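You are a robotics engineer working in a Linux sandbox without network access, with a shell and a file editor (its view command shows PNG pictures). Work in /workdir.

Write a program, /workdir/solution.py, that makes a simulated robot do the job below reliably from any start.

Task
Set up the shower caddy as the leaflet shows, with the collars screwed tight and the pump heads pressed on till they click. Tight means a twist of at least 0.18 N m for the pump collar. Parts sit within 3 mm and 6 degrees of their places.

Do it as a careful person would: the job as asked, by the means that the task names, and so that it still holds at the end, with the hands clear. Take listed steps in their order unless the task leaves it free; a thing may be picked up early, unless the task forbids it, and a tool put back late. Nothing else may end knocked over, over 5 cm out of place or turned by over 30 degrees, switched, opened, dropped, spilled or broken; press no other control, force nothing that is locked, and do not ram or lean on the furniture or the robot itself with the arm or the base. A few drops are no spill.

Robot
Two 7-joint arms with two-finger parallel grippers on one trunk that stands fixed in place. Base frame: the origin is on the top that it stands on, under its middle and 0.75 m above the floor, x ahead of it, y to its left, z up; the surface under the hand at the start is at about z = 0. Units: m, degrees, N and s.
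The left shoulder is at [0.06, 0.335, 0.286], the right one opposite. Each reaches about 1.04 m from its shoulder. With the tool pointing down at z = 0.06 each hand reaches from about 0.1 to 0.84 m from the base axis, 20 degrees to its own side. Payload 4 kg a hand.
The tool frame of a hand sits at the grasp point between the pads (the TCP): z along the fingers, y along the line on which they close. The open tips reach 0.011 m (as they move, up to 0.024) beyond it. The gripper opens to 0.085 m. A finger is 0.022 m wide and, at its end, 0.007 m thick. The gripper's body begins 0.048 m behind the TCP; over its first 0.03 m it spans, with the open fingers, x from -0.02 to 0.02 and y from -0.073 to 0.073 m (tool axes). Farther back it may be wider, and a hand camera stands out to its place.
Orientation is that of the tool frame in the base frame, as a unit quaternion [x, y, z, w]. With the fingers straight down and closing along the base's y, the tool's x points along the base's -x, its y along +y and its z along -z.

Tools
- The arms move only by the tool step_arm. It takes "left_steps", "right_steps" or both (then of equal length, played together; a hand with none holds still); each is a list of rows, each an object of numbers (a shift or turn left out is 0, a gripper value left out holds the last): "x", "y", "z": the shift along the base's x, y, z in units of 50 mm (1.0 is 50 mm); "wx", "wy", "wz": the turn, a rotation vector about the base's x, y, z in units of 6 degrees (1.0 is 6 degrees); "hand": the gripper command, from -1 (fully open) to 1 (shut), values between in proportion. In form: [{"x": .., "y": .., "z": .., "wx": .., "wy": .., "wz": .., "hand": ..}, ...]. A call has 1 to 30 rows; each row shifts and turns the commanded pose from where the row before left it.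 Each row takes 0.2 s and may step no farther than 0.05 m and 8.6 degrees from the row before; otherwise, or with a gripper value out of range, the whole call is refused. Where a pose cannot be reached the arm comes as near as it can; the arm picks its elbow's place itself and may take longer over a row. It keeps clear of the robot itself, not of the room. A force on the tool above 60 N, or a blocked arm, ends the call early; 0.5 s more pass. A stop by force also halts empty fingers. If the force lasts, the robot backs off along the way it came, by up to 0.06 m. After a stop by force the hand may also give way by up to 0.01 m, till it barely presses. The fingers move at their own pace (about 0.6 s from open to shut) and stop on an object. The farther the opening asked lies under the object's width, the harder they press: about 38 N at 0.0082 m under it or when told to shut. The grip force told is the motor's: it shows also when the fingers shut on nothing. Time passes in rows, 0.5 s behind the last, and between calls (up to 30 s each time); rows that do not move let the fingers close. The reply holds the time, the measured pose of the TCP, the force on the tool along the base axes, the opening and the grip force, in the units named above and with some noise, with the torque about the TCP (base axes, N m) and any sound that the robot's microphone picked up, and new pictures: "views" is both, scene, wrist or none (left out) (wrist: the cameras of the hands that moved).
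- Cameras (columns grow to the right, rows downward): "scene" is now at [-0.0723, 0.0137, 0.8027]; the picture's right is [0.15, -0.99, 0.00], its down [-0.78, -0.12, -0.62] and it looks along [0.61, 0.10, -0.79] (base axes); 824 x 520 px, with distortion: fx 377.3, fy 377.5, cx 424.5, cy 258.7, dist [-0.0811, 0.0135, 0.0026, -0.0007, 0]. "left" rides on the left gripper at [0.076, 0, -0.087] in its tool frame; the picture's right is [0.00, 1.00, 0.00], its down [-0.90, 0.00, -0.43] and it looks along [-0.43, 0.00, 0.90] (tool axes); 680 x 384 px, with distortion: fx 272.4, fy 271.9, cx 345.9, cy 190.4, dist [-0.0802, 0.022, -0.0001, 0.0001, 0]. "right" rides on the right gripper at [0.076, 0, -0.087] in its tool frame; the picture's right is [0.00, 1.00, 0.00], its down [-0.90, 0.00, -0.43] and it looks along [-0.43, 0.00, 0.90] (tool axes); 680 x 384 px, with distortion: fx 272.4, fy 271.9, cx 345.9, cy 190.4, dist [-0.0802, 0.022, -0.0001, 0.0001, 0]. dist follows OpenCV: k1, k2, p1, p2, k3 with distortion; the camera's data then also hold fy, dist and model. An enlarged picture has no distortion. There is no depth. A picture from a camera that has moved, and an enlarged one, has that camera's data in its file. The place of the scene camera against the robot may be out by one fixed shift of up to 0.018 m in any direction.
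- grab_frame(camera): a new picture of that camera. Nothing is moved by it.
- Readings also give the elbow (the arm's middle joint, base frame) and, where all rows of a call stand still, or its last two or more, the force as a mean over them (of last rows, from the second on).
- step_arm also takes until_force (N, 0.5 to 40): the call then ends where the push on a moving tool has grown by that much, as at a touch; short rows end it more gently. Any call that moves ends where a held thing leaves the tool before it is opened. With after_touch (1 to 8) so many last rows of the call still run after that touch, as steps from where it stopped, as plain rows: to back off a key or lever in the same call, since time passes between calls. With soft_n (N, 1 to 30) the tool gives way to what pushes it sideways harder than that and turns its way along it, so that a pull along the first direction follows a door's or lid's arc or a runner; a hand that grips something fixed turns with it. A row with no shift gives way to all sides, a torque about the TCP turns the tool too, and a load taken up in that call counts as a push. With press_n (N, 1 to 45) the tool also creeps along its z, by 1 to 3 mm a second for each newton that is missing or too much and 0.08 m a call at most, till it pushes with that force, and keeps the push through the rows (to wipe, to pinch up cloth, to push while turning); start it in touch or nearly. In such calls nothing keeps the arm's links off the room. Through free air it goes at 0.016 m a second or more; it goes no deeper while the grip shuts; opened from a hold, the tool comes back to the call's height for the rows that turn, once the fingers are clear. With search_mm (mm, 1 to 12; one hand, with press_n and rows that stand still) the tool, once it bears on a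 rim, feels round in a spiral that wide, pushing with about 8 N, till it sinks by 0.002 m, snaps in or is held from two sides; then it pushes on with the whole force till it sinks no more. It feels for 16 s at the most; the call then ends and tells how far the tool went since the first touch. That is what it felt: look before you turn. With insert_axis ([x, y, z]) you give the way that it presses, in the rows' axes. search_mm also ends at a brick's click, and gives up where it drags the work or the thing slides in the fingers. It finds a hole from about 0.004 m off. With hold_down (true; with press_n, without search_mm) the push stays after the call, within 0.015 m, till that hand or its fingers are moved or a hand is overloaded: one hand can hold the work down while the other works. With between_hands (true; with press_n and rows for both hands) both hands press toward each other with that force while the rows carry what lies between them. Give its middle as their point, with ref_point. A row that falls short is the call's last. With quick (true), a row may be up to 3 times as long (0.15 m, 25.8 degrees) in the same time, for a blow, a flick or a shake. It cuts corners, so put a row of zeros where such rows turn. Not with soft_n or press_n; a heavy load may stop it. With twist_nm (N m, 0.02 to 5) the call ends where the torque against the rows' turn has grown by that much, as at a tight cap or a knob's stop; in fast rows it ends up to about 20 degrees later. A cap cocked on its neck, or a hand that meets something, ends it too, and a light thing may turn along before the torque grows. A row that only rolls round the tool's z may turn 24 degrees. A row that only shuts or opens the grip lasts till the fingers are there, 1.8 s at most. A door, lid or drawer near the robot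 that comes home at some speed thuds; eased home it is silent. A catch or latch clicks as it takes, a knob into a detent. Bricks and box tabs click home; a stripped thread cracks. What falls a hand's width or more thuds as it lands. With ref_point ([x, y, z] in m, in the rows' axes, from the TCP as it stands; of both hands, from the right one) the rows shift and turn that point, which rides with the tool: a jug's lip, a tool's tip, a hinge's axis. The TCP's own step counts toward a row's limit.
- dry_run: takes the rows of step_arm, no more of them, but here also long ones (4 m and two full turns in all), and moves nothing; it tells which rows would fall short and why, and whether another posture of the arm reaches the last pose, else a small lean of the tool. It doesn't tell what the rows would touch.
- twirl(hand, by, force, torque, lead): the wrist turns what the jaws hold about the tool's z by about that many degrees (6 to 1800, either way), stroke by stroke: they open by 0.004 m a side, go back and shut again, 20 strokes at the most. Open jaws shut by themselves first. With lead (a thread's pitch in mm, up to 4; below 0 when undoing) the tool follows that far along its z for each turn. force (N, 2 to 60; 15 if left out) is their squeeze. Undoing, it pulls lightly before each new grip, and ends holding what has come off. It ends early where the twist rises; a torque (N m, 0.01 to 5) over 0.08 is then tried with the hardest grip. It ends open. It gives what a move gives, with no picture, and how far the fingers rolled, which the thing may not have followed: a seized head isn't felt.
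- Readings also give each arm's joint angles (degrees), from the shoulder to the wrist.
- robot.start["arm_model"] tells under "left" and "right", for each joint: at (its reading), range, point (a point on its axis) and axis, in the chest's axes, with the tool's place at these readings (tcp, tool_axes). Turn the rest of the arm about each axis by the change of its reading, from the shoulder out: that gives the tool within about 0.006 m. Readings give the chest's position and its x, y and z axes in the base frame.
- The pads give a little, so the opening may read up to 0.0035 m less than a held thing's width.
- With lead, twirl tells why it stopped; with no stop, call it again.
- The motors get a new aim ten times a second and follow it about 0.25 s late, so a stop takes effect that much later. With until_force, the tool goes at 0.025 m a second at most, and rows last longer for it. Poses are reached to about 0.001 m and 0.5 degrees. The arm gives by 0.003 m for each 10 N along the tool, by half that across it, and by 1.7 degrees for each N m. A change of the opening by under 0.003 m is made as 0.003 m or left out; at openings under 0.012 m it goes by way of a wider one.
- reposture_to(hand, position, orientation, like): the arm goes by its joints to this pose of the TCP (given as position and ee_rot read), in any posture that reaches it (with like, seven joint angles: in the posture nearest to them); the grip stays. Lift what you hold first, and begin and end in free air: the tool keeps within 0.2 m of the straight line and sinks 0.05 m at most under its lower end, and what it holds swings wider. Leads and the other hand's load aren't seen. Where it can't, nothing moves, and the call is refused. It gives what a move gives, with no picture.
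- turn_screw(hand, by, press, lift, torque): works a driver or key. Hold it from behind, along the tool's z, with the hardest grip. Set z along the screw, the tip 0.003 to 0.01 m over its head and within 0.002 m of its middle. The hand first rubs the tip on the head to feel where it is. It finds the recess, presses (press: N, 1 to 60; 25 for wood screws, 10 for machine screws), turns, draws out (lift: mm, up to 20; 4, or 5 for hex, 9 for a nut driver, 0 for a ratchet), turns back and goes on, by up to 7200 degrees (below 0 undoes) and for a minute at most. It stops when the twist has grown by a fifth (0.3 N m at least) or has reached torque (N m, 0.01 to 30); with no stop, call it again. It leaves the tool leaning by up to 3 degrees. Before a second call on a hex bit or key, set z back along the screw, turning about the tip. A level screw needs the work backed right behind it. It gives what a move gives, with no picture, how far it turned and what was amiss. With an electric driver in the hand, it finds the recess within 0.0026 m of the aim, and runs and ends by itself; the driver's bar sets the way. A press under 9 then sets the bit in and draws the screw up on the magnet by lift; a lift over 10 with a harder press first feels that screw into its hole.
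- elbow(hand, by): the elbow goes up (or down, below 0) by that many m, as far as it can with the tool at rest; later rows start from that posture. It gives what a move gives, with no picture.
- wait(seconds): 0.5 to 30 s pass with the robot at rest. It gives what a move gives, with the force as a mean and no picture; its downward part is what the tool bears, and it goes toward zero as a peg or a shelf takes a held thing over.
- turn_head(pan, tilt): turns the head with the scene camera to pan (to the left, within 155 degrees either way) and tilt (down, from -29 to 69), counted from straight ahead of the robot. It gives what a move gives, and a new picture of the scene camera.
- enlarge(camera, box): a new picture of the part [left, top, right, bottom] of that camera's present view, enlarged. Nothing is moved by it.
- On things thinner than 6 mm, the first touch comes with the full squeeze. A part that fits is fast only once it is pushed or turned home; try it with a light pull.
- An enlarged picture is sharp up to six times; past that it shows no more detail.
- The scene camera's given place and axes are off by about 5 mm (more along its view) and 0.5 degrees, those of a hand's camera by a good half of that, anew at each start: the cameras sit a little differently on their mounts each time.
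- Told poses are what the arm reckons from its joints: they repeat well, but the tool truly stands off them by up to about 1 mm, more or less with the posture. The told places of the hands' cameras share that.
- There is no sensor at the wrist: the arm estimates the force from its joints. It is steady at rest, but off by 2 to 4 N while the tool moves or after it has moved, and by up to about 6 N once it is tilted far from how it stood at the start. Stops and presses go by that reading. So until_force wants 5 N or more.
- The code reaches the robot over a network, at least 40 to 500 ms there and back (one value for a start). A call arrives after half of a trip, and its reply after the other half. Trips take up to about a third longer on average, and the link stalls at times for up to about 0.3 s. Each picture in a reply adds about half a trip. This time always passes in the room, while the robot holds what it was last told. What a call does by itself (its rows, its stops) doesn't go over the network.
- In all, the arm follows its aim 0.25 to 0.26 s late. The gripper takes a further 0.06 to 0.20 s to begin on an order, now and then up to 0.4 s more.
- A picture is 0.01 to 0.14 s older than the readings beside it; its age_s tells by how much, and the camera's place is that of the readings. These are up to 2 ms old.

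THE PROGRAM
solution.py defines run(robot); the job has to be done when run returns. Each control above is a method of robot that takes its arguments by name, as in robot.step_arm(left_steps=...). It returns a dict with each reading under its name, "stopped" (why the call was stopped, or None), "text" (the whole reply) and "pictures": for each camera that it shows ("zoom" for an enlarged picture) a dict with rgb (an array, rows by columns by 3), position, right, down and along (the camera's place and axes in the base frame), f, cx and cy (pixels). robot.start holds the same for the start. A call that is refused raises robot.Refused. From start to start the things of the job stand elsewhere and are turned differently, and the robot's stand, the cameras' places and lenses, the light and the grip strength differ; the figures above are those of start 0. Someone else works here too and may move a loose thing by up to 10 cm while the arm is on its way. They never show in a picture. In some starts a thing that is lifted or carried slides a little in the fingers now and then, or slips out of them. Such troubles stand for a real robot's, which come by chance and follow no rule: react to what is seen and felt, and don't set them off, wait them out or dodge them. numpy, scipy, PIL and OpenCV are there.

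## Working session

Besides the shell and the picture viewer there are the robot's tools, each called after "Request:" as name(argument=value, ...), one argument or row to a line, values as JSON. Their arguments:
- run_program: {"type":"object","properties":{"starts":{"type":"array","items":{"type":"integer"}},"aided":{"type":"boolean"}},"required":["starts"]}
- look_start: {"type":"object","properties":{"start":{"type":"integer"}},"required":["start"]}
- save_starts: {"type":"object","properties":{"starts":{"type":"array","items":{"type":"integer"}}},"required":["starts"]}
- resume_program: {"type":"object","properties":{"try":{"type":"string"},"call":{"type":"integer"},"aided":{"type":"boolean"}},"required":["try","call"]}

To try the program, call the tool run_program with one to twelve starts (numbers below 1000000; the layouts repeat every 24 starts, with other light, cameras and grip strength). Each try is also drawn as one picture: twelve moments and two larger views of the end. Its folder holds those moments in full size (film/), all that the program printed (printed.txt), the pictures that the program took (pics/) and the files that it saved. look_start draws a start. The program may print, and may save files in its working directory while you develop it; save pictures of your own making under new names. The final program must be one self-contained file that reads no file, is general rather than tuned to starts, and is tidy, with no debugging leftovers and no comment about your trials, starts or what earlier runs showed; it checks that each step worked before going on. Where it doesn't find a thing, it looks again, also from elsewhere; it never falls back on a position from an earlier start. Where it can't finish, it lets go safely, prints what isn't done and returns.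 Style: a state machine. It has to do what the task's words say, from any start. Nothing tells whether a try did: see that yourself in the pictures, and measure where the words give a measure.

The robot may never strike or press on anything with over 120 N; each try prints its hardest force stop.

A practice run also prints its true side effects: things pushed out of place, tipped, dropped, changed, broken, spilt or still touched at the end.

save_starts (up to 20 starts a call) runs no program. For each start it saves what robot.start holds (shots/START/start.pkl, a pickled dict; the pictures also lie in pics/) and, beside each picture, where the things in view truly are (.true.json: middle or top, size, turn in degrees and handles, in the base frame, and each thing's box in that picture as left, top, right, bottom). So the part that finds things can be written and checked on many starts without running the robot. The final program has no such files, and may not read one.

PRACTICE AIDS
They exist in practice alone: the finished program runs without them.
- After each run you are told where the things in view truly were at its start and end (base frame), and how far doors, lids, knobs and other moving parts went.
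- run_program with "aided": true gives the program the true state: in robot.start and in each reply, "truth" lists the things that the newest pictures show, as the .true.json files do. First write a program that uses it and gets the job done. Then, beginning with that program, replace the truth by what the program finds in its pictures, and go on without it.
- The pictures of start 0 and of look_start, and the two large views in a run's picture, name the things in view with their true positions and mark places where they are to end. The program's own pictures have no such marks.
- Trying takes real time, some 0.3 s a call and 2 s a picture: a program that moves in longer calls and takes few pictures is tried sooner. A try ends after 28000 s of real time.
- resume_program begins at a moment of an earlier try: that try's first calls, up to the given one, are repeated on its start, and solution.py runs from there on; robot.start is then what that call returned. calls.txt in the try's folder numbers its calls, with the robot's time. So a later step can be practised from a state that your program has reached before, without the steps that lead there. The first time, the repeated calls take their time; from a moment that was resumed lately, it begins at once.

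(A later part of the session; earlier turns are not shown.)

Request:
run_program(
  starts=[81,105,100,101,102,103,104],
  aided=true,
)

```text
start 81: the program ran to its end; ended at 1317 s after 445 calls; force stops 0; side effects: none; picture: runs/034_start81/film.png
truly, at the start (base frame, m): shower caddy middle [0.481, -0.153, 0.015], turned 59.0 degrees; refill bottle middle [0.607, -0.424, 0.068], turned -137.0 degrees; pump tube middle [0.422, 0.114, 0.084], turned 83.0 degrees; name plate middle [0.481, -0.395, 0.021], turned 88.0 degrees; refill bottle middle [0.406, -0.392, 0.068], turned 88.0 degrees; pump tube middle [0.422, 0.189, 0.084], turned 96.0 degrees; name plate middle [0.476, -0.545, 0.021], turned 88.0 degrees; refill bottle middle [0.395, -0.573, 0.068], turned 119.0 degrees; pump tube middle [0.422, 0.264, 0.084], turned 101.0 degrees; name plate middle [0.479, -0.47, 0.021], turned 88.0 degrees; drip dish middle [0.543, -0.592, 0.022], turned 176.0 degrees; soap grid middle [0.626, -0.517, 0.02], turned 172.0 degrees; olive soap middle [0.525, -0.386, 0.023], turned 176.0 degrees; hand brush middle [0.473, 0.167, 0.021], turned 5.0 degrees; pump collar middle [0.616, 0.29, 0.019], turned -33.0 degrees; pump head middle [0.558, 0.112, 0.032], turned 81.0 degrees
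truly, at the end (base frame, m): shower caddy middle [0.48, -0.154, 0.015], turned 59.0 degrees; refill bottle middle [0.401, -0.256, 0.064], turned -120.0 degrees; pump tube middle [0.401, -0.256, 0.086], turned 54.0 degrees; name plate middle [0.481, -0.395, 0.021], turned 88.0 degrees; refill bottle middle [0.44, -0.192, 0.064], turned 149.0 degrees; pump tube middle [0.44, -0.191, 0.086], turned 54.0 degrees; name plate middle [0.476, -0.545, 0.021], turned 88.0 degrees; refill bottle middle [0.479, -0.128, 0.064], turned -121.0 degrees; pump tube middle [0.479, -0.127, 0.087], turned 66.0 degrees; name plate middle [0.479, -0.47, 0.021], turned 88.0 degrees; drip dish middle [0.543, -0.593, 0.022], turned 176.0 degrees; soap grid middle [0.626, -0.517, 0.02], turned 172.0 degrees; olive soap middle [0.525, -0.386, 0.023], turned 176.0 degrees; hand brush middle [0.473, 0.167, 0.021], turned 12.0 degrees; pump collar middle [0.401, -0.256, 0.115], turned -102.0 degrees; pump head middle [0.558, 0.112, 0.032], turned 81.0 degrees
collar: there is no way to it from where the arms stood
collar: there is no way to move it
collar: there is no way to it from where the arms stood
collar: there is no way to move it
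collar: there is no way to it from where the arms stood
collar: there is no way to move it
collar: there is no way to it from where the arms stood
collar: there is no way to move it
collar: there is no way to it from where the arms stood
collar: there is no way to move it
collar: there is no way to it from where the arms stood
collar: there is no way to move it
collar: there is no way to it from where the arms stood
not done: collar, head, head, head, teal plate, purple plate, orange plate, dish, grid, soap, brush

start 105: the program ran to its end; ended at 1455 s after 450 calls; force stops 0; side effects: none; picture: runs/034_start105/film.png
truly, at the start (base frame, m): shower caddy middle [0.481, -0.153, 0.015], turned 59.0 degrees; refill bottle middle [0.607, -0.424, 0.068], turned -137.0 degrees; pump tube middle [0.422, 0.114, 0.084], turned 83.0 degrees; name plate middle [0.481, -0.395, 0.021], turned 88.0 degrees; refill bottle middle [0.406, -0.392, 0.068], turned 88.0 degrees; pump tube middle [0.422, 0.189, 0.084], turned 96.0 degrees; name plate middle [0.476, -0.545, 0.021], turned 88.0 degrees; refill bottle middle [0.395, -0.573, 0.068], turned 119.0 degrees; pump tube middle [0.422, 0.264, 0.084], turned 101.0 degrees; name plate middle [0.479, -0.47, 0.021], turned 88.0 degrees; drip dish middle [0.543, -0.592, 0.022], turned 176.0 degrees; soap grid middle [0.626, -0.517, 0.02], turned 172.0 degrees; olive soap middle [0.525, -0.386, 0.023], turned 176.0 degrees; hand brush middle [0.473, 0.167, 0.021], turned 5.0 degrees; pump collar middle [0.616, 0.29, 0.019], turned -33.0 degrees; pump head middle [0.558, 0.112, 0.032], turned 81.0 degrees
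truly, at the end (base frame, m): shower caddy middle [0.481, -0.153, 0.015], turned 59.0 degrees; refill bottle middle [0.402, -0.255, 0.064], turned -120.0 degrees; pump tube middle [0.402, -0.255, 0.086], turned 55.0 degrees; name plate middle [0.481, -0.395, 0.021], turned 88.0 degrees; refill bottle middle [0.441, -0.191, 0.064], turned 149.0 degrees; pump tube middle [0.441, -0.191, 0.086], turned 52.0 degrees; name plate middle [0.476, -0.545, 0.021], turned 88.0 degrees; refill bottle middle [0.479, -0.127, 0.064], turned -122.0 degrees; pump tube middle [0.48, -0.127, 0.087], turned 69.0 degrees; name plate middle [0.479, -0.47, 0.021], turned 88.0 degrees; drip dish middle [0.543, -0.593, 0.022], turned 176.0 degrees; soap grid middle [0.626, -0.517, 0.02], turned 172.0 degrees; olive soap middle [0.525, -0.386, 0.023], turned 176.0 degrees; hand brush middle [0.473, 0.167, 0.021], turned 18.0 degrees; pump collar middle [0.402, -0.255, 0.115], turned -93.0 degrees; pump head middle [0.558, 0.112, 0.032], turned 81.0 degrees
collar: there is no way to it from where the arms stood
collar: there is no way to move it
collar: there is no way to it from where the arms stood
collar: there is no way to move it
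collar: there is no way to it from where the arms stood
collar: there is no way to move it
collar: there is no way to it from where the arms stood
collar: there is no way to move it
collar: there is no way to it from where the arms stood
collar: there is no way to move it
collar: there is no way to it from where the arms stood
collar: there is no way to move it
collar: there is no way to it from where the arms stood
not done: collar, head, head, head, teal plate, purple plate, orange plate, dish, grid, soap, brush

start 100: the program ran to its end; ended at 1198 s after 493 calls; force stops 0; side effects: none; picture: runs/034_start100/film.png
truly, at the start (base frame, m): shower caddy middle [0.524, -0.098, 0.015], turned 98.0 degrees; refill bottle middle [0.424, -0.406, 0.068], turned -124.0 degrees; pump tube middle [0.412, 0.152, 0.084], turned 88.0 degrees; name plate middle [0.48, -0.345, 0.021], turned 90.0 degrees; refill bottle middle [0.398, -0.319, 0.068], turned -142.0 degrees; pump tube middle [0.414, 0.227, 0.084], turned 88.0 degrees; name plate middle [0.48, -0.495, 0.021], turned 90.0 degrees; refill bottle middle [0.409, -0.61, 0.025], turned 14.0 degrees; pump tube middle [0.417, 0.302, 0.084], turned 88.0 degrees; name plate middle [0.48, -0.42, 0.021], turned 90.0 degrees; drip dish middle [0.55, -0.511, 0.023], turned 57.0 degrees; soap grid middle [0.57, -0.415, 0.02], turned 90.0 degrees; olive soap middle [0.62, -0.326, 0.023], turned -120.0 degrees; hand brush middle [0.619, 0.32, 0.054], turned 132.0 degrees; pump collar middle [0.476, 0.149, 0.019], turned 88.0 degrees; pump head middle [0.547, 0.147, 0.032], turned 88.0 degrees
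truly, at the end (base frame, m): shower caddy middle [0.524, -0.098, 0.015], turned 98.0 degrees; refill bottle middle [0.527, -0.226, 0.064], turned -82.0 degrees; pump tube middle [0.527, -0.226, 0.086], turned 39.0 degrees; name plate middle [0.577, -0.219, 0.035], turned 98.0 degrees; refill bottle middle [0.516, -0.152, 0.064], turned -82.0 degrees; pump tube middle [0.516, -0.152, 0.086], turned 51.0 degrees; name plate middle [0.567, -0.145, 0.035], turned 98.0 degrees; refill bottle middle [0.507, -0.078, 0.064], turned 8.0 degrees; pump tube middle [0.507, -0.078, 0.086], turned 55.0 degrees; name plate middle [0.557, -0.071, 0.035], turned 97.0 degrees; drip dish middle [0.506, 0.029, 0.033], turned 98.0 degrees; soap grid middle [0.506, 0.028, 0.045], turned 97.0 degrees; olive soap middle [0.507, 0.029, 0.063], turned -82.0 degrees; hand brush middle [0.499, -0.027, 0.052], turned -82.0 degrees; pump collar middle [0.516, -0.152, 0.115], turned 104.0 degrees; pump head middle [0.537, -0.224, 0.155], turned 96.0 degrees
the caddy is set up

start 101: the program ran to its end; ended at 1182 s after 520 calls; force stops 0; side effects: none; picture: runs/034_start101/film.png
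truly, at the start (base frame, m): shower caddy middle [0.577, -0.014, 0.015], turned -39.0 degrees; refill bottle middle [0.687, -0.305, 0.068], turned -172.0 degrees; pump tube middle [0.293, 0.084, 0.084], turned 134.0 degrees; name plate middle [0.689, -0.223, 0.021], turned 135.0 degrees; refill bottle middle [0.625, -0.236, 0.068], turned 132.0 degrees; pump tube middle [0.241, 0.138, 0.084], turned 134.0 degrees; name plate middle [0.795, -0.329, 0.021], turned 135.0 degrees; refill bottle middle [0.74, -0.427, 0.068], turned 6.0 degrees; pump tube middle [0.189, 0.192, 0.084], turned 134.0 degrees; name plate middle [0.742, -0.276, 0.021], turned 135.0 degrees; drip dish middle [0.859, -0.265, 0.023], turned 135.0 degrees; soap grid middle [0.803, -0.209, 0.02], turned 135.0 degrees; olive soap middle [0.75, -0.156, 0.023], turned 135.0 degrees; hand brush middle [0.327, 0.359, 0.054], turned -29.0 degrees; pump collar middle [0.342, 0.096, 0.019], turned 134.0 degrees; pump head middle [0.391, 0.178, 0.032], turned 134.0 degrees
truly, at the end (base frame, m): shower caddy middle [0.577, -0.014, 0.015], turned -39.0 degrees; refill bottle middle [0.488, 0.079, 0.064], turned -129.0 degrees; pump tube middle [0.488, 0.079, 0.086], turned 126.0 degrees; name plate middle [0.455, 0.039, 0.035], turned 141.0 degrees; refill bottle middle [0.545, 0.031, 0.064], turned 51.0 degrees; pump tube middle [0.546, 0.031, 0.086], turned 97.0 degrees; name plate middle [0.514, -0.009, 0.035], turned 141.0 degrees; refill bottle middle [0.603, -0.016, 0.064], turned -39.0 degrees; pump tube middle [0.604, -0.017, 0.086], turned 67.0 degrees; name plate middle [0.571, -0.056, 0.035], turned 141.0 degrees; drip dish middle [0.677, -0.095, 0.033], turned 141.0 degrees; soap grid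 middle [0.677, -0.095, 0.045], turned 141.0 degrees; olive soap middle [0.677, -0.094, 0.063], turned 141.0 degrees; hand brush middle [0.643, -0.048, 0.052], turned -41.0 degrees; pump collar middle [0.603, -0.016, 0.115], turned 16.0 degrees; pump head middle [0.539, 0.023, 0.155], turned -39.0 degrees
brush: the left arm was stopped: stopped in row 14 (left hand): the held thing left the tool; the commanded pose is now the measured one
the caddy is set up

start 102: the program ran to its end; ended at 1130 s after 500 calls; force stops 0; side effects: none; picture: runs/034_start102/film.png
truly, at the start (base frame, m): shower caddy middle [0.49, -0.066, 0.015], turned 131.0 degrees; refill bottle middle [0.68, -0.335, 0.068], turned 135.0 degrees; pump tube middle [0.267, 0.06, 0.084], turned 130.0 degrees; name plate middle [0.68, -0.229, 0.021], turned 135.0 degrees; refill bottle middle [0.627, -0.281, 0.068], turned 135.0 degrees; pump tube middle [0.219, 0.118, 0.084], turned 130.0 degrees; name plate middle [0.786, -0.335, 0.021], turned 135.0 degrees; refill bottle middle [0.733, -0.388, 0.068], turned 135.0 degrees; pump tube middle [0.17, 0.175, 0.084], turned 130.0 degrees; name plate middle [0.733, -0.282, 0.021], turned 135.0 degrees; drip dish middle [0.85, -0.272, 0.023], turned 135.0 degrees; soap grid middle [0.793, -0.215, 0.02], turned 135.0 degrees; olive soap middle [0.739, -0.105, 0.021], turned -138.0 degrees; hand brush middle [0.368, 0.243, 0.054], turned 130.0 degrees; pump collar middle [0.341, 0.087, 0.019], turned 16.0 degrees; pump head middle [0.371, 0.147, 0.032], turned 130.0 degrees
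truly, at the end (base frame, m): shower caddy middle [0.488, -0.068, 0.015], turned 131.0 degrees; refill bottle middle [0.56, -0.175, 0.064], turned -139.0 degrees; pump tube middle [0.56, -0.174, 0.086], turned 90.0 degrees; name plate middle [0.599, -0.141, 0.035], turned -49.0 degrees; refill bottle middle [0.511, -0.118, 0.064], turned 41.0 degrees; pump tube middle [0.512, -0.118, 0.086], turned 86.0 degrees; name plate middle [0.55, -0.085, 0.035], turned -49.0 degrees; refill bottle middle [0.462, -0.061, 0.064], turned 132.0 degrees; pump tube middle [0.462, -0.061, 0.086], turned 27.0 degrees; name plate middle [0.501, -0.028, 0.035], turned -49.0 degrees; drip dish middle [0.405, 0.029, 0.033], turned -49.0 degrees; soap grid middle [0.406, 0.029, 0.045], turned 131.0 degrees; olive soap middle [0.405, 0.029, 0.063], turned -50.0 degrees; hand brush middle [0.43, -0.023, 0.052], turned 131.0 degrees; pump collar middle [0.56, -0.175, 0.115], turned -41.0 degrees; pump head middle [0.568, -0.167, 0.155], turned 130.0 degrees
soap: it is off the middle
the caddy is set up

start 103: the program ran to its end; ended at 2125 s after 869 calls; force stops 0; side effects: none; picture: runs/034_start103/film.png
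truly, at the start (base frame, m): shower caddy middle [0.483, -0.065, 0.015], turned -38.0 degrees; refill bottle middle [0.405, -0.37, 0.068], turned 90.0 degrees; pump tube middle [0.4, 0.199, 0.084], turned 88.0 degrees; name plate middle [0.48, -0.295, 0.021], turned 90.0 degrees; refill bottle middle [0.405, -0.295, 0.068], turned 90.0 degrees; pump tube middle [0.403, 0.274, 0.084], turned 88.0 degrees; name plate middle [0.48, -0.445, 0.021], turned 90.0 degrees; refill bottle middle [0.367, -0.467, 0.068], turned 18.0 degrees; pump tube middle [0.406, 0.349, 0.084], turned 88.0 degrees; name plate middle [0.48, -0.37, 0.021], turned 90.0 degrees; drip dish middle [0.556, -0.491, 0.022], turned 76.0 degrees; soap grid middle [0.57, -0.365, 0.02], turned 90.0 degrees; olive soap middle [0.547, -0.277, 0.023], turned -144.0 degrees; hand brush middle [0.611, 0.332, 0.054], turned -141.0 degrees; pump collar middle [0.611, 0.22, 0.019], turned -32.0 degrees; pump head middle [0.536, 0.194, 0.032], turned 88.0 degrees
truly, at the end (base frame, m): shower caddy middle [0.483, -0.065, 0.015], turned -38.0 degrees; refill bottle middle [0.343, -0.065, 0.056], turned -149.0 degrees; pump tube middle [0.342, -0.065, 0.078], turned 62.0 degrees; name plate middle [0.48, -0.295, 0.021], turned 90.0 degrees; refill bottle middle [0.451, -0.02, 0.064], turned 53.0 degrees; pump tube middle [0.451, -0.02, 0.086], turned 71.0 degrees; name plate middle [0.48, -0.445, 0.021], turned 90.0 degrees; refill bottle middle [0.51, -0.066, 0.064], turned -37.0 degrees; pump tube middle [0.51, -0.066, 0.086], turned 54.0 degrees; name plate middle [0.48, -0.37, 0.021], turned 90.0 degrees; drip dish middle [0.556, -0.491, 0.022], turned 76.0 degrees; soap grid middle [0.57, -0.365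, 0.02], turned 90.0 degrees; olive soap middle [0.547, -0.277, 0.023], turned -144.0 degrees; hand brush middle [0.654, 0.369, 0.017], turned -2.0 degrees; pump collar middle [0.343, -0.065, 0.107], turned -40.0 degrees; pump head middle [0.379, 0.035, 0.028], turned -24.0 degrees
head: it does not sit in its place
head: it does not sit in its place
head: the part that it goes on is not in its place
head: the part that it goes on is not in its place
head: the part that it goes on is not in its place
head: the part that it goes on is not in its place
head: it had to be put down
head: the part that it goes on is not in its place
head: the left arm was stopped: stopped in row 19 (left hand): the held thing left the tool; the commanded pose is now the measured one
head: it does not sit in its place
head: it does not sit in its place
head: it does not sit in its place
head: there is no way to it from where the arms stood
not done: collar, head, head, head, teal plate, purple plate, orange plate, dish, grid, soap, brush

start 104: the program ran to its end; ended at 1142 s after 476 calls; force stops 0; side effects: none; picture: runs/034_start104/film.png
truly, at the start (base frame, m): shower caddy middle [0.528, -0.038, 0.015], turned 89.0 degrees; refill bottle middle [0.376, -0.401, 0.068], turned -37.0 degrees; pump tube middle [0.405, 0.195, 0.084], turned 90.0 degrees; name plate middle [0.48, -0.295, 0.021], turned 90.0 degrees; refill bottle middle [0.44, -0.172, 0.025], turned -97.0 degrees; pump tube middle [0.405, 0.27, 0.084], turned 90.0 degrees; name plate middle [0.48, -0.445, 0.021], turned 90.0 degrees; refill bottle middle [0.407, -0.509, 0.063], turned 137.0 degrees; pump tube middle [0.405, 0.345, 0.084], turned 90.0 degrees; name plate middle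 [0.48, -0.37, 0.021], turned 90.0 degrees; drip dish middle [0.542, -0.457, 0.023], turned -160.0 degrees; soap grid middle [0.57, -0.365, 0.02], turned 90.0 degrees; olive soap middle [0.543, -0.266, 0.023], turned -169.0 degrees; hand brush middle [0.338, 0.363, 0.044], turned -22.0 degrees; pump collar middle [0.627, 0.214, 0.019], turned -47.0 degrees; pump head middle [0.54, 0.195, 0.032], turned 90.0 degrees
truly, at the end (base frame, m): shower caddy middle [0.528, -0.038, 0.015], turned 89.0 degrees; refill bottle middle [0.511, -0.166, 0.064], turned 0.0 degrees; pump tube middle [0.511, -0.166, 0.086], turned 45.0 degrees; name plate middle [0.562, -0.167, 0.035], turned 89.0 degrees; refill bottle middle [0.512, -0.09, 0.064], turned -90.0 degrees; pump tube middle [0.513, -0.09, 0.086], turned 61.0 degrees; name plate middle [0.563, -0.092, 0.035], turned 89.0 degrees; refill bottle middle [0.513, -0.016, 0.064], turned -90.0 degrees; pump tube middle [0.514, -0.015, 0.086], turned 61.0 degrees; name plate middle [0.564, -0.016, 0.035], turned 89.0 degrees; drip dish middle [0.53, 0.091, 0.033], turned -91.0 degrees; soap grid middle [0.531, 0.091, 0.045], turned 89.0 degrees; olive soap middle [0.53, 0.091, 0.063], turned -91.0 degrees; hand brush middle [0.515, 0.036, 0.052], turned 87.0 degrees; pump collar middle [0.511, -0.166, 0.115], turned -77.0 degrees; pump head middle [0.524, -0.016, 0.155], turned 89.0 degrees
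the caddy is set up
```

```bash
cd /workdir; grep -n "==\|SETBACK\|STATE" runs/034_start103/log.txt | cut -c1-170 | sed -n 10,50p
```

```text
146:[200 530s] == collar right cost 1.2 lean 7 w 34 open 0.05/0.05 from [356.3, 329.4, 6.7] y169.2 t26.1 cpu 6s real 721s
165:[231 604s] STATE tighten
172:[241 709s] == collar right cost 1.0 lean 13 w 34 open 0.05/0.05 from [360.0, 247.5, 9.3] y100.8 t33.4 cpu 3s real 1059s
183:[264 766s] STATE tighten
190:[274 870s] == head right cost 0.5 lean 0 w 24 open 0.04/0.04 from [525.2, 194.5, 21.9] y-2.0 t0.0 cpu 0s real 1375s
213:[307 934s] SETBACK head in check : it does not sit in its place
214:[307 934s] STATE recover
215:[307 934s] == head right cost 0.3 lean 0 w 24 open 0.04/0.04 from [391.0, 25.5, 148.7] y-128.1 t16.1 cpu 0s real 1505s
238:[336 982s] SETBACK head in check : it does not sit in its place
239:[336 982s] STATE recover
240:[336 982s] STATE take_stock
285:[397 1099s] == head left cost 0.6 lean 7 w 24 open 0.04/0.04 from [527.7, 269.4, 21.9] y-2.0 t0.0 cpu 0s real 1769s
292:[408 1122s] SETBACK head in align : the part that it goes on is not in its place
293:[408 1122s] STATE recover
295:[409 1126s] STATE take_stock
309:[413 1130s] == head left cost 0.2 lean 7 w 24 open 0.036/0.04 from [396.4, 460.4, 381.6] y0.0 t7.7 cpu 0s real 1816s
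316:[421 1153s] SETBACK head in align : the part that it goes on is not in its place
317:[421 1153s] STATE recover
319:[422 1156s] STATE take_stock
332:[426 1161s] == head left cost 0.2 lean 7 w 24 open 0.036/0.04 from [396.8, 460.0, 382.7] y-0.1 t7.8 cpu 0s real 1865s
339:[434 1184s] SETBACK head in align : the part that it goes on is not in its place
340:[434 1184s] STATE recover
342:[435 1187s] STATE take_stock
355:[439 1192s] == head left cost 0.2 lean 8 w 24 open 0.036/0.04 from [396.9, 461.8, 381.7] y-0.0 t7.8 cpu 0s real 1916s
363:[448 1220s] SETBACK head in align : the part that it goes on is not in its place
364:[448 1220s] STATE recover
366:[449 1223s] STATE set_down
370:[455 1237s] SETBACK head in set_down : it had to be put down
371:[455 1237s] STATE recover
372:[455 1237s] STATE take_stock
394:[473 1264s] == head left cost 0.3 lean 0 w 24 open 0.04/0.04 from [531.2, 64.7, 0.0] y-30.4 t0.0 cpu 0s real 2022s
401:[485 1289s] SETBACK head in align : the part that it goes on is not in its place
402:[485 1289s] STATE recover
404:[486 1293s] STATE take_stock
406:[487 1297s] SETBACK head in take_stock : the left arm was stopped: stopped in row 19 (left hand): the held thing left the tool; the commanded pose is now the measured
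407:[487 1297s] STATE recover
409:[488 1299s] STATE take_stock
435:[509 1330s] == head left cost 1.1 lean 13 w 24 open 0.04/0.04 from [530.7, 513.7, 0.0] y88.0 t0.0 cpu 1s real 2115s
455:[541 1398s] SETBACK head in check : it does not sit in its place
456:[541 1398s] STATE recover
457:[541 1398s] STATE take_stock
```

```bash
cd /workdir; sed -n 128,144p runs/034_start103/log.txt | cut -c1-260; echo ...; sed -n 186,284p runs/034_start103/log.txt | cut -c1-230 | grep -v "look \["
```

```text
[171 388s] == collar left cost 0.5 lean 0 w 34 open 0.05/0.05 from [611.1, 219.6, 9.9] y18.0 t0.0 cpu 4s real 509s
[176 400s]   sight collar #[175, 176] d[-0.3, -0.2, 0.1] r[-0.2, -0.1, -0.0] p0.66 (0.61:1.5/0.69:1.1) c0.93 TRUE[0.2, 0.5, -0.3] t0 y-32.0
[177 404s]   feel met=False tool [610.6, 219.6, 35.1] y-41.8 t179.6 part  F[-0.3, -0.1, 1.3]
[178 406s]   grip 0 w=0.0336
[184 414s]   held collar #[183, 184] firm p0.69 loose p0.71 [0.8, 0.5, 0.0] [-0.3, 2.1, -0.1] firm (0.71:1.1/0.61:0.9) TRUE[0.7, -0.2, 0.3] t0 y-13.0
[184 414s]   sight caddy #[183] d[0.2, -0.0, 0.1] r[-0.0, 0.0, 0.0] p0.82 (0.82:0.3) c0.00 TRUE[-0.7, -0.3, -1.4] t0 y-38.0
[184 414s]   sight teal bottle #[183] d[0.4, 0.2, -0.1] r[-0.0, 0.0, -0.1] p0.80 (0.80:0.7) c0.54 TRUE[-0.3, -0.4, 0.4] t0 y-128.0
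[185 418s]   feel met=False tool [392.8, 26.5, 183.2] y-23.2 t179.7 part [393.0, 26.1, 157.4] y36.8 t0.2 F[-0.4, -0.1, 1.2]
[186 422s]   feel met=False tool [392.3, 26.3, 140.1] y-23.0 t179.8 part [392.3, 26.0, 114.3] y37.0 t0.3 F[-0.5, -1.3, 4.8]
[187 424s]   grip 0.05 w=0.0503
[190 425s]   sight collar #[189, 190] d[0.1, 0.1, -0.4] r[-1.7, -0.6, -0.0] p0.67 (0.65:1.3/0.66:1.4) c0.10 TRUE[0.0, 0.5, 0.5] t0 y-13.0
[190 425s] STATE tighten
[192 433s]   feel met=False tool [391.3, 25.7, 137.8] y-38.1 t179.8 part  F[1.0, 0.0, 1.0]
[193 483s]     twirl left {'by': 720, 'force': 20, 'torque': 0.33, 'lead': 3} fingers rolled: 720.0|strokes: 5 F [0.4, -1.5, 0.6] w 0.0507
[194 484s]   grip 0.05 w=0.0507
[196 526s]     twirl left {'by': 720, 'force': 20, 'torque': 0.33, 'lead': 3} fingers rolled: 362.0|strokes: 4|stopped: the twist at the wrist rose to the torque asked for F [0.1, -1.5, 0.8] w 0.0507
[197 527s]   grip 0.05 w=0.0507
...
[268 825s]   grip 0.05 w=0.0503
[270 867s]     twirl right {'by': 720, 'force': 20, 'torque': 0.33, 'lead': 3} fingers rolled: 352.0|strokes: 4|stopped: the twist at the wrist rose to the torque asked for F [0.7, -0.2, 0.7] w 0.0503
[271 868s]   grip 0.05 w=0.0503
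[274 870s]   sight collar #[273, 274] d[-0.3, -0.6, -0.1] r[-1.2, -1.0, 0.0] p0.71 (0.70:1.3/0.69:1.2) c-0.10
[274 870s] == head right cost 0.5 lean 0 w 24 open 0.04/0.04 from [525.2, 194.5, 21.9] y-2.0 t0.0 cpu 0s real 1375s
[280 884s]   sight head #[279, 280] d[0.6, 0.5, -0.3] r[-0.0, -0.2, -0.5] p0.77 (0.76:1.5/0.74:1.6) c0.63 TRUE[-0.5, -0.5, 0.7] t0 y88.0
[281 889s]   feel met=False tool [525.6, 194.9, 49.4] y177.3 t179.6 part  F[0.7, -0.4, 1.2]
[282 891s]   grip 0 w=0.0236
[288 901s]   held head #[287, 288] firm p0.77 loose p0.77 [-0.1, 0.1, -0.3] [-0.2, -0.3, -0.6] firm (0.78:1.3/0.69:0.9) TRUE[0.7, 1.0, 0.7] t1 y-37.0
[288 901s]   sight caddy #[287] d[-0.2, 0.1, 0.1] r[-0.0, 0.0, 0.1] p0.78 (0.78:0.2) c-0.14 TRUE[-0.2, -0.5, -1.3] t0 y-38.0
[288 901s]   sight teal bottle #[287] d[0.2, -0.1, 0.0] r[0.0, 0.0, 0.5] p0.73 (0.73:0.2) c0.79 TRUE[0.4, -0.1, 0.3] t0 y-127.0
[289 905s]   feel met=False tool [391.7, 26.9, 187.1] y51.8 t179.9 part [391.8, 26.7, 159.0] y-128.0 t0.1 F[0.7, -1.5, 2.0]
[290 907s]     step_arm right {'until_force': 6} stopped in row 5 (right hand): FORCE as the tool got F [1.0, -1.8, 1.7] w 0.0236
[290 907s]   feel met=True tool [391.8, 25.7, 180.8] y51.8 t179.9 part [391.9, 25.5, 152.7] y-128.0 t0.1 F[1.0, -1.8, 1.7]
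[291 908s]   push (18, 1) {} tool [391.6, 27.0, 178.4] y51.8 t179.2 part [392.0, 27.0, 150.3] y-128.0 t0.8 F[1.1, -2.1, 16.8]
[292 910s]   push (22, 1) {} tool [391.7, 27.0, 177.3] y51.8 t179.1 part [392.1, 27.1, 149.2] y-128.0 t0.9 F[0.1, -1.6, 21.3]
[293 912s]   push (26, 1) {} tool [392.9, 28.4, 175.5] y51.8 t178.6 part [393.5, 28.7, 147.4] y-128.0 t1.4 F[3.0, 0.1, 24.5]
[294 914s]   push (30, 1) {} tool [393.1, 28.6, 175.2] y51.8 t178.4 part [393.7, 28.9, 147.1] y-128.0 t1.5 F[2.2, -1.2, 29.7]
[295 916s]   push (34, 1) {} tool [393.0, 28.8, 172.8] y51.9 t178.2 part [393.7, 29.2, 144.7] y-128.0 t1.8 F[3.5, -0.1, 31.1]
[296 918s]   push (38, 1) {} tool [393.1, 28.2, 163.8] y51.9 t178.2 part [393.8, 28.6, 135.7] y-128.0 t1.7 F[3.0, -0.1, 32.0]
[297 920s]   push (2, 1.8, 0.18) {} tool [390.8, 25.1, 164.6] y51.7 t179.7 part [391.0, 25.0, 136.5] y-128.1 t0.3 F[3.6, 0.7, 1.7]
[298 922s]   grip 0.04 w=0.0405
[301 924s]   sight head #[300, 301] d[-0.2, -0.8, -0.3] r[-11.9, 9.7, -0.3] p0.79 (0.74:1.4/0.80:1.1) c0.38 TRUE[0.6, 0.7, 0.1] t16 y-38.0
[306 934s]   note head [391.0, 25.5, 148.7] y-128.1 t16.1 p0.79 c0.33 s1.73 TRUE[0.6, 0.6, 0.0] t16 y-38.0
[307 934s]   sight caddy #[303, 305, 307] d[-0.1, -0.3, 0.2] r[-0.1, 0.1, -0.1] p0.83 (0.71:0.2/0.82:0.6/0.83:1.5) c0.40 TRUE[-0.1, -0.2, -1.5] t0 y-38.0
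[307 934s] SETBACK head in check : it does not sit in its place
[307 934s] STATE recover
[307 934s] == head right cost 0.3 lean 0 w 24 open 0.04/0.04 from [391.0, 25.5, 148.7] y-128.1 t16.1 cpu 0s real 1505s
[310 941s]   sight head #[309, 310] d[-0.2, -0.4, -0.0] r[-0.5, 0.1, -0.1] p0.78 (0.77:1.5/0.75:1.6) c0.27 TRUE[0.8, 0.9, -0.0] t16 y-38.0
[311 946s]   feel met=False tool [396.5, 30.7, 175.4] y52.0 t163.7 part  F[2.0, -0.1, 1.0]
[312 947s]   grip 0 w=0.0236
[316 951s]   held head #[315, 316] firm p0.77 loose p0.78 [-0.1, 0.1, -0.1] [0.7, -0.4, 0.1] firm (0.78:1.3/0.69:0.9) TRUE[0.1, 0.4, 0.9] t0 y-38.0
[316 951s]   sight caddy #[315] d[0.0, 0.1, -0.2] r[-0.0, -0.0, 0.1] p0.75 (0.75:0.2) c0.00 TRUE[-0.1, -0.3, -1.1] t0 y-38.0
[316 951s]   sight teal bottle #[315] d[-1.6, -1.8, 0.1] r[0.0, -0.0, 0.2] p0.27 (0.27:0.2) c0.47 UNFIT TRUE[13.3, 15.8, 21.2] t11 y-128.0
[319 955s]   held head #[318, 319] firm p0.78 loose p0.78 [-0.1, 0.1, -0.0] [0.5, -0.3, 0.1] firm (0.77:1.3/0.72:0.9) TRUE[-0.1, 0.7, 0.4] t0 y-38.0
[319 955s]   sight caddy #[318] d[0.3, -0.1, -0.1] r[-0.0, -0.0, 0.0] p0.72 (0.72:0.2) c0.00 TRUE[-0.4, -0.3, -1.1] t0 y-38.0
[319 955s]   sight teal bottle #[318] d[-0.4, -0.5, 0.0] r[0.0, -0.0, 0.2] p0.26 (0.26:0.2) c0.81 UNFIT TRUE[10.9, 14.5, 21.3] t12 y-128.0
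[322 959s]   held head #[321, 322] firm p0.75 loose p0.76 [-0.4, -0.2, -0.2] [0.7, -1.7, 0.3] firm (0.74:1.3/0.69:0.9) TRUE[-0.2, 0.3, 1.3] t1 y-38.0
[322 959s]   sight caddy #[321] d[-0.0, 0.2, -0.2] r[-0.0, -0.0, -0.1] p0.75 (0.75:0.2) c0.00 TRUE[-0.4, -0.5, -1.1] t0 y-38.0
[322 959s]   sight teal bottle #[321] d[-0.1, 0.1, 0.0] r[-0.0, -0.0, 0.2] p0.26 (0.26:0.2) c0.77 UNFIT TRUE[11.5, 13.7, 21.3] t11 y-128.0
[324 964s]   feel met=False tool [391.6, 26.5, 187.9] y51.8 t179.3 part [392.0, 26.5, 160.0] y-128.0 t0.1 F[-4.0, -5.4, 32.9]
[325 966s]     step_arm right {'until_force': 6} stopped in row 5 (right hand): FORCE as the tool got F [0.8, -2.6, 2.0] w 0.0236
[325 966s]   feel met=True tool [388.4, 24.9, 168.0] y51.8 t179.5 part [388.6, 24.4, 140.1] y-128.0 t1.0 F[0.8, -2.6, 2.0]
[326 969s]   push (2, 1.8, 0.18) {} tool [388.1, 24.5, 167.9] y51.8 t179.5 part [388.3, 24.0, 140.0] y-128.0 t1.0 F[0.3, -1.6, 0.6]
[327 970s]   grip 0.04 w=0.0401
[330 972s]   sight head #[329, 330] d[-0.7, 1.3, -1.0] r[1.1, 0.9, 20.5] p0.24 (0.31:1.5/0.11:1.1) c-0.63 UNFIT
[335 982s]   note head [382.6, 4.0, 129.5] y55.5 t14.9 p0.25 c-0.45 s-0.47
[336 982s]   sight caddy #[332, 334, 336] d[-0.1, -0.2, 0.1] r[-0.0, 0.1, -0.1] p0.65 (0.24:0.2/0.62:0.6/0.71:1.5) c0.09 TRUE[-0.3, -0.3, -1.3] t0 y-38.0
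[336 982s] SETBACK head in check : it does not sit in its place
[336 982s] STATE recover
[336 982s] STATE take_stock
[338 992s]     reposture_to right {}  F [0.2, -1.8, 0.1] w 0.0851
[341 992s]   sight caddy #[339, 340, 341] d[0.2, -0.1, -0.3] r[-0.1, 0.1, 0.0] p0.72 (0.71:1.5/0.53:0.4/0.82:0.9) c0.37 TRUE[-0.5, -0.2, -1.0] t0 y-38.0
[341 992s]   sight collar #[339, 340, 341] d[1.3, 1.1, 1.0] r[-0.3, 0.5, 0.0] p0.16 (0.16:1.3/0.16:1.3/0.00:0.0) c-0.52 UNFIT
[341 992s]   sight collar #[339, 340, 341] d[0.3, -0.1, -0.7] r[0.8, 0.9, -0.0] p0.67 (0.66:1.3/0.62:0.7/0.00:0.0) c-0.10
[341 992s]   sight collar #[339, 340, 341] d[0.0, 0.1, -0.4] r[-1.2, 0.9, -0.0] p0.70 (0.65:1.3/0.00:0.0/0.73:0.6) c-0.10
[341 992s]   sight head #[339, 340, 341] d[0.3, 0.2, 0.0] r[0.2, -0.4, -0.0] p0.74 (0.00:0.0/0.74:1.7/0.00:0.0) c0.71
[341 992s]   sight head #[339, 340, 341] d[0.2, 0.2, 0.0] r[1.2, -2.5, 0.3] p0.74 (0.00:0.0/0.74:1.7/0.00:0.0) c0.70
[341 992s]   sight teal plate #[339, 340, 341] d[-0.5, -0.1, -0.1] r[-1.1, 0.2, -0.8] p0.79 (0.77:1.3/0.00:0.0/0.78:1.3) c0.64 TRUE[-0.2, -0.1, 0.1] t0 y90.0
[341 992s]   sight purple plate #[339, 340, 341] d[-0.3, 0.1, -0.1] r[0.4, -0.1, 0.4] p0.71 (0.00:0.0/0.00:0.0/0.71:1.3) c0.58 TRUE[-0.4, 0.2, 0.1] t0 y90.0
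[341 992s]   sight orange plate #[339, 340, 341] d[-0.3, 0.1, -0.1] r[0.4, -0.0, 0.3] p0.70 (0.56:0.6/0.00:0.0/0.73:1.3) c0.79 TRUE[-0.3, 0.2, 0.1] t0 y90.0
[341 992s]   sight dish #[339, 340, 341] d[-0.1, -0.1, -0.2] r[0.0, -0.0, 0.1] p0.83 (0.00:0.0/0.00:0.0/0.83:2.0) c0.81 TRUE[-0.4, 0.4, 0.5] t17 y76.0
[341 992s]   sight grid #[339, 340, 341] d[0.2, -0.4, -0.1] r[-0.6, 0.1, -0.1] p0.73 (0.72:1.2/0.00:0.0/0.73:1.5) c0.62 TRUE[-0.7, 0.3, 0.6] t0 y90.0
[341 992s]   sight soap #[339, 340, 341] d[0.0, -0.1, -0.3] r[1.1, 0.8, 0.5] p0.69 (0.66:1.2/0.00:0.0/0.67:1.2) c0.75 TRUE[-0.9, 0.4, 0.3] t0 y-144.0
[341 992s]   sight brush #[339, 340, 341] d[0.2, 0.1, 0.0] r[0.1, -0.1, -1.4] p0.64 (0.00:0.0/0.64:1.6/0.00:0.0) c0.19 TRUE[-0.1, 0.2, 0.1] t0 y-141.0
[343 997s]   note head [337.5, -89.5, 0.0] y-114.8 t0.0 p0.45 c0.53 s2.13
[351 1013s]   note head [314.2, -88.9, 37.5] y-156.9 t99.4 p0.28 c-0.03 s0.13
[354 1018s]   note head [466.0, -61.2, 18.0] y-41.2 t27.7 p0.36 c0.68 s1.62
[364 1040s]   note head [468.3, -63.9, 9.1] y-49.4 t14.3 p0.39 c0.84 s1.18
[367 1044s]   note head [397.2, -16.7, 37.9] y84.1 t59.5 p0.38 c0.46 s1.15
[377 1064s]   note head [399.9, -15.1, 29.5] y49.1 t16.2 p0.26 c0.33 s1.05
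[380 1069s]   note head [317.3, -116.8, 33.7] y21.7 t92.9 p0.64 c0.07 s1.07 TRUE[-0.5, -0.2, 0.5] t92 y-16.0
[387 1084s]   note head [317.3, -117.3, 33.0] y19.7 t90.0 p0.59 c0.05 s0.72 TRUE[0.3, 0.6, 0.8] t92 y-16.0
[387 1084s]   SOUGHT head True 114s
[388 1088s]     elbow left {'by': 0.021563888347086224}  F [2.4, -2.8, 2.1] w 0.0851
[391 1090s]   sight collar #[390, 391] d[1.5, 0.6, 0.5] r[-1.0, 1.3, 0.0] p0.13 (0.09:1.3/0.17:1.3) c-0.46 UNFIT
[396 1099s]   note collar [394.6, 24.4, 105.7] y-37.9 t6.2 p0.13 c-0.64 s-0.89
[397 1099s]   sight caddy #[393, 395, 397] d[-0.1, 0.1, -0.1] r[-0.0, 0.1, 0.0] p0.71 (0.68:0.0/0.64:0.1/0.71:1.5) c0.16 TRUE[-0.4, -0.3, -1.2] t0 y-38.0
```

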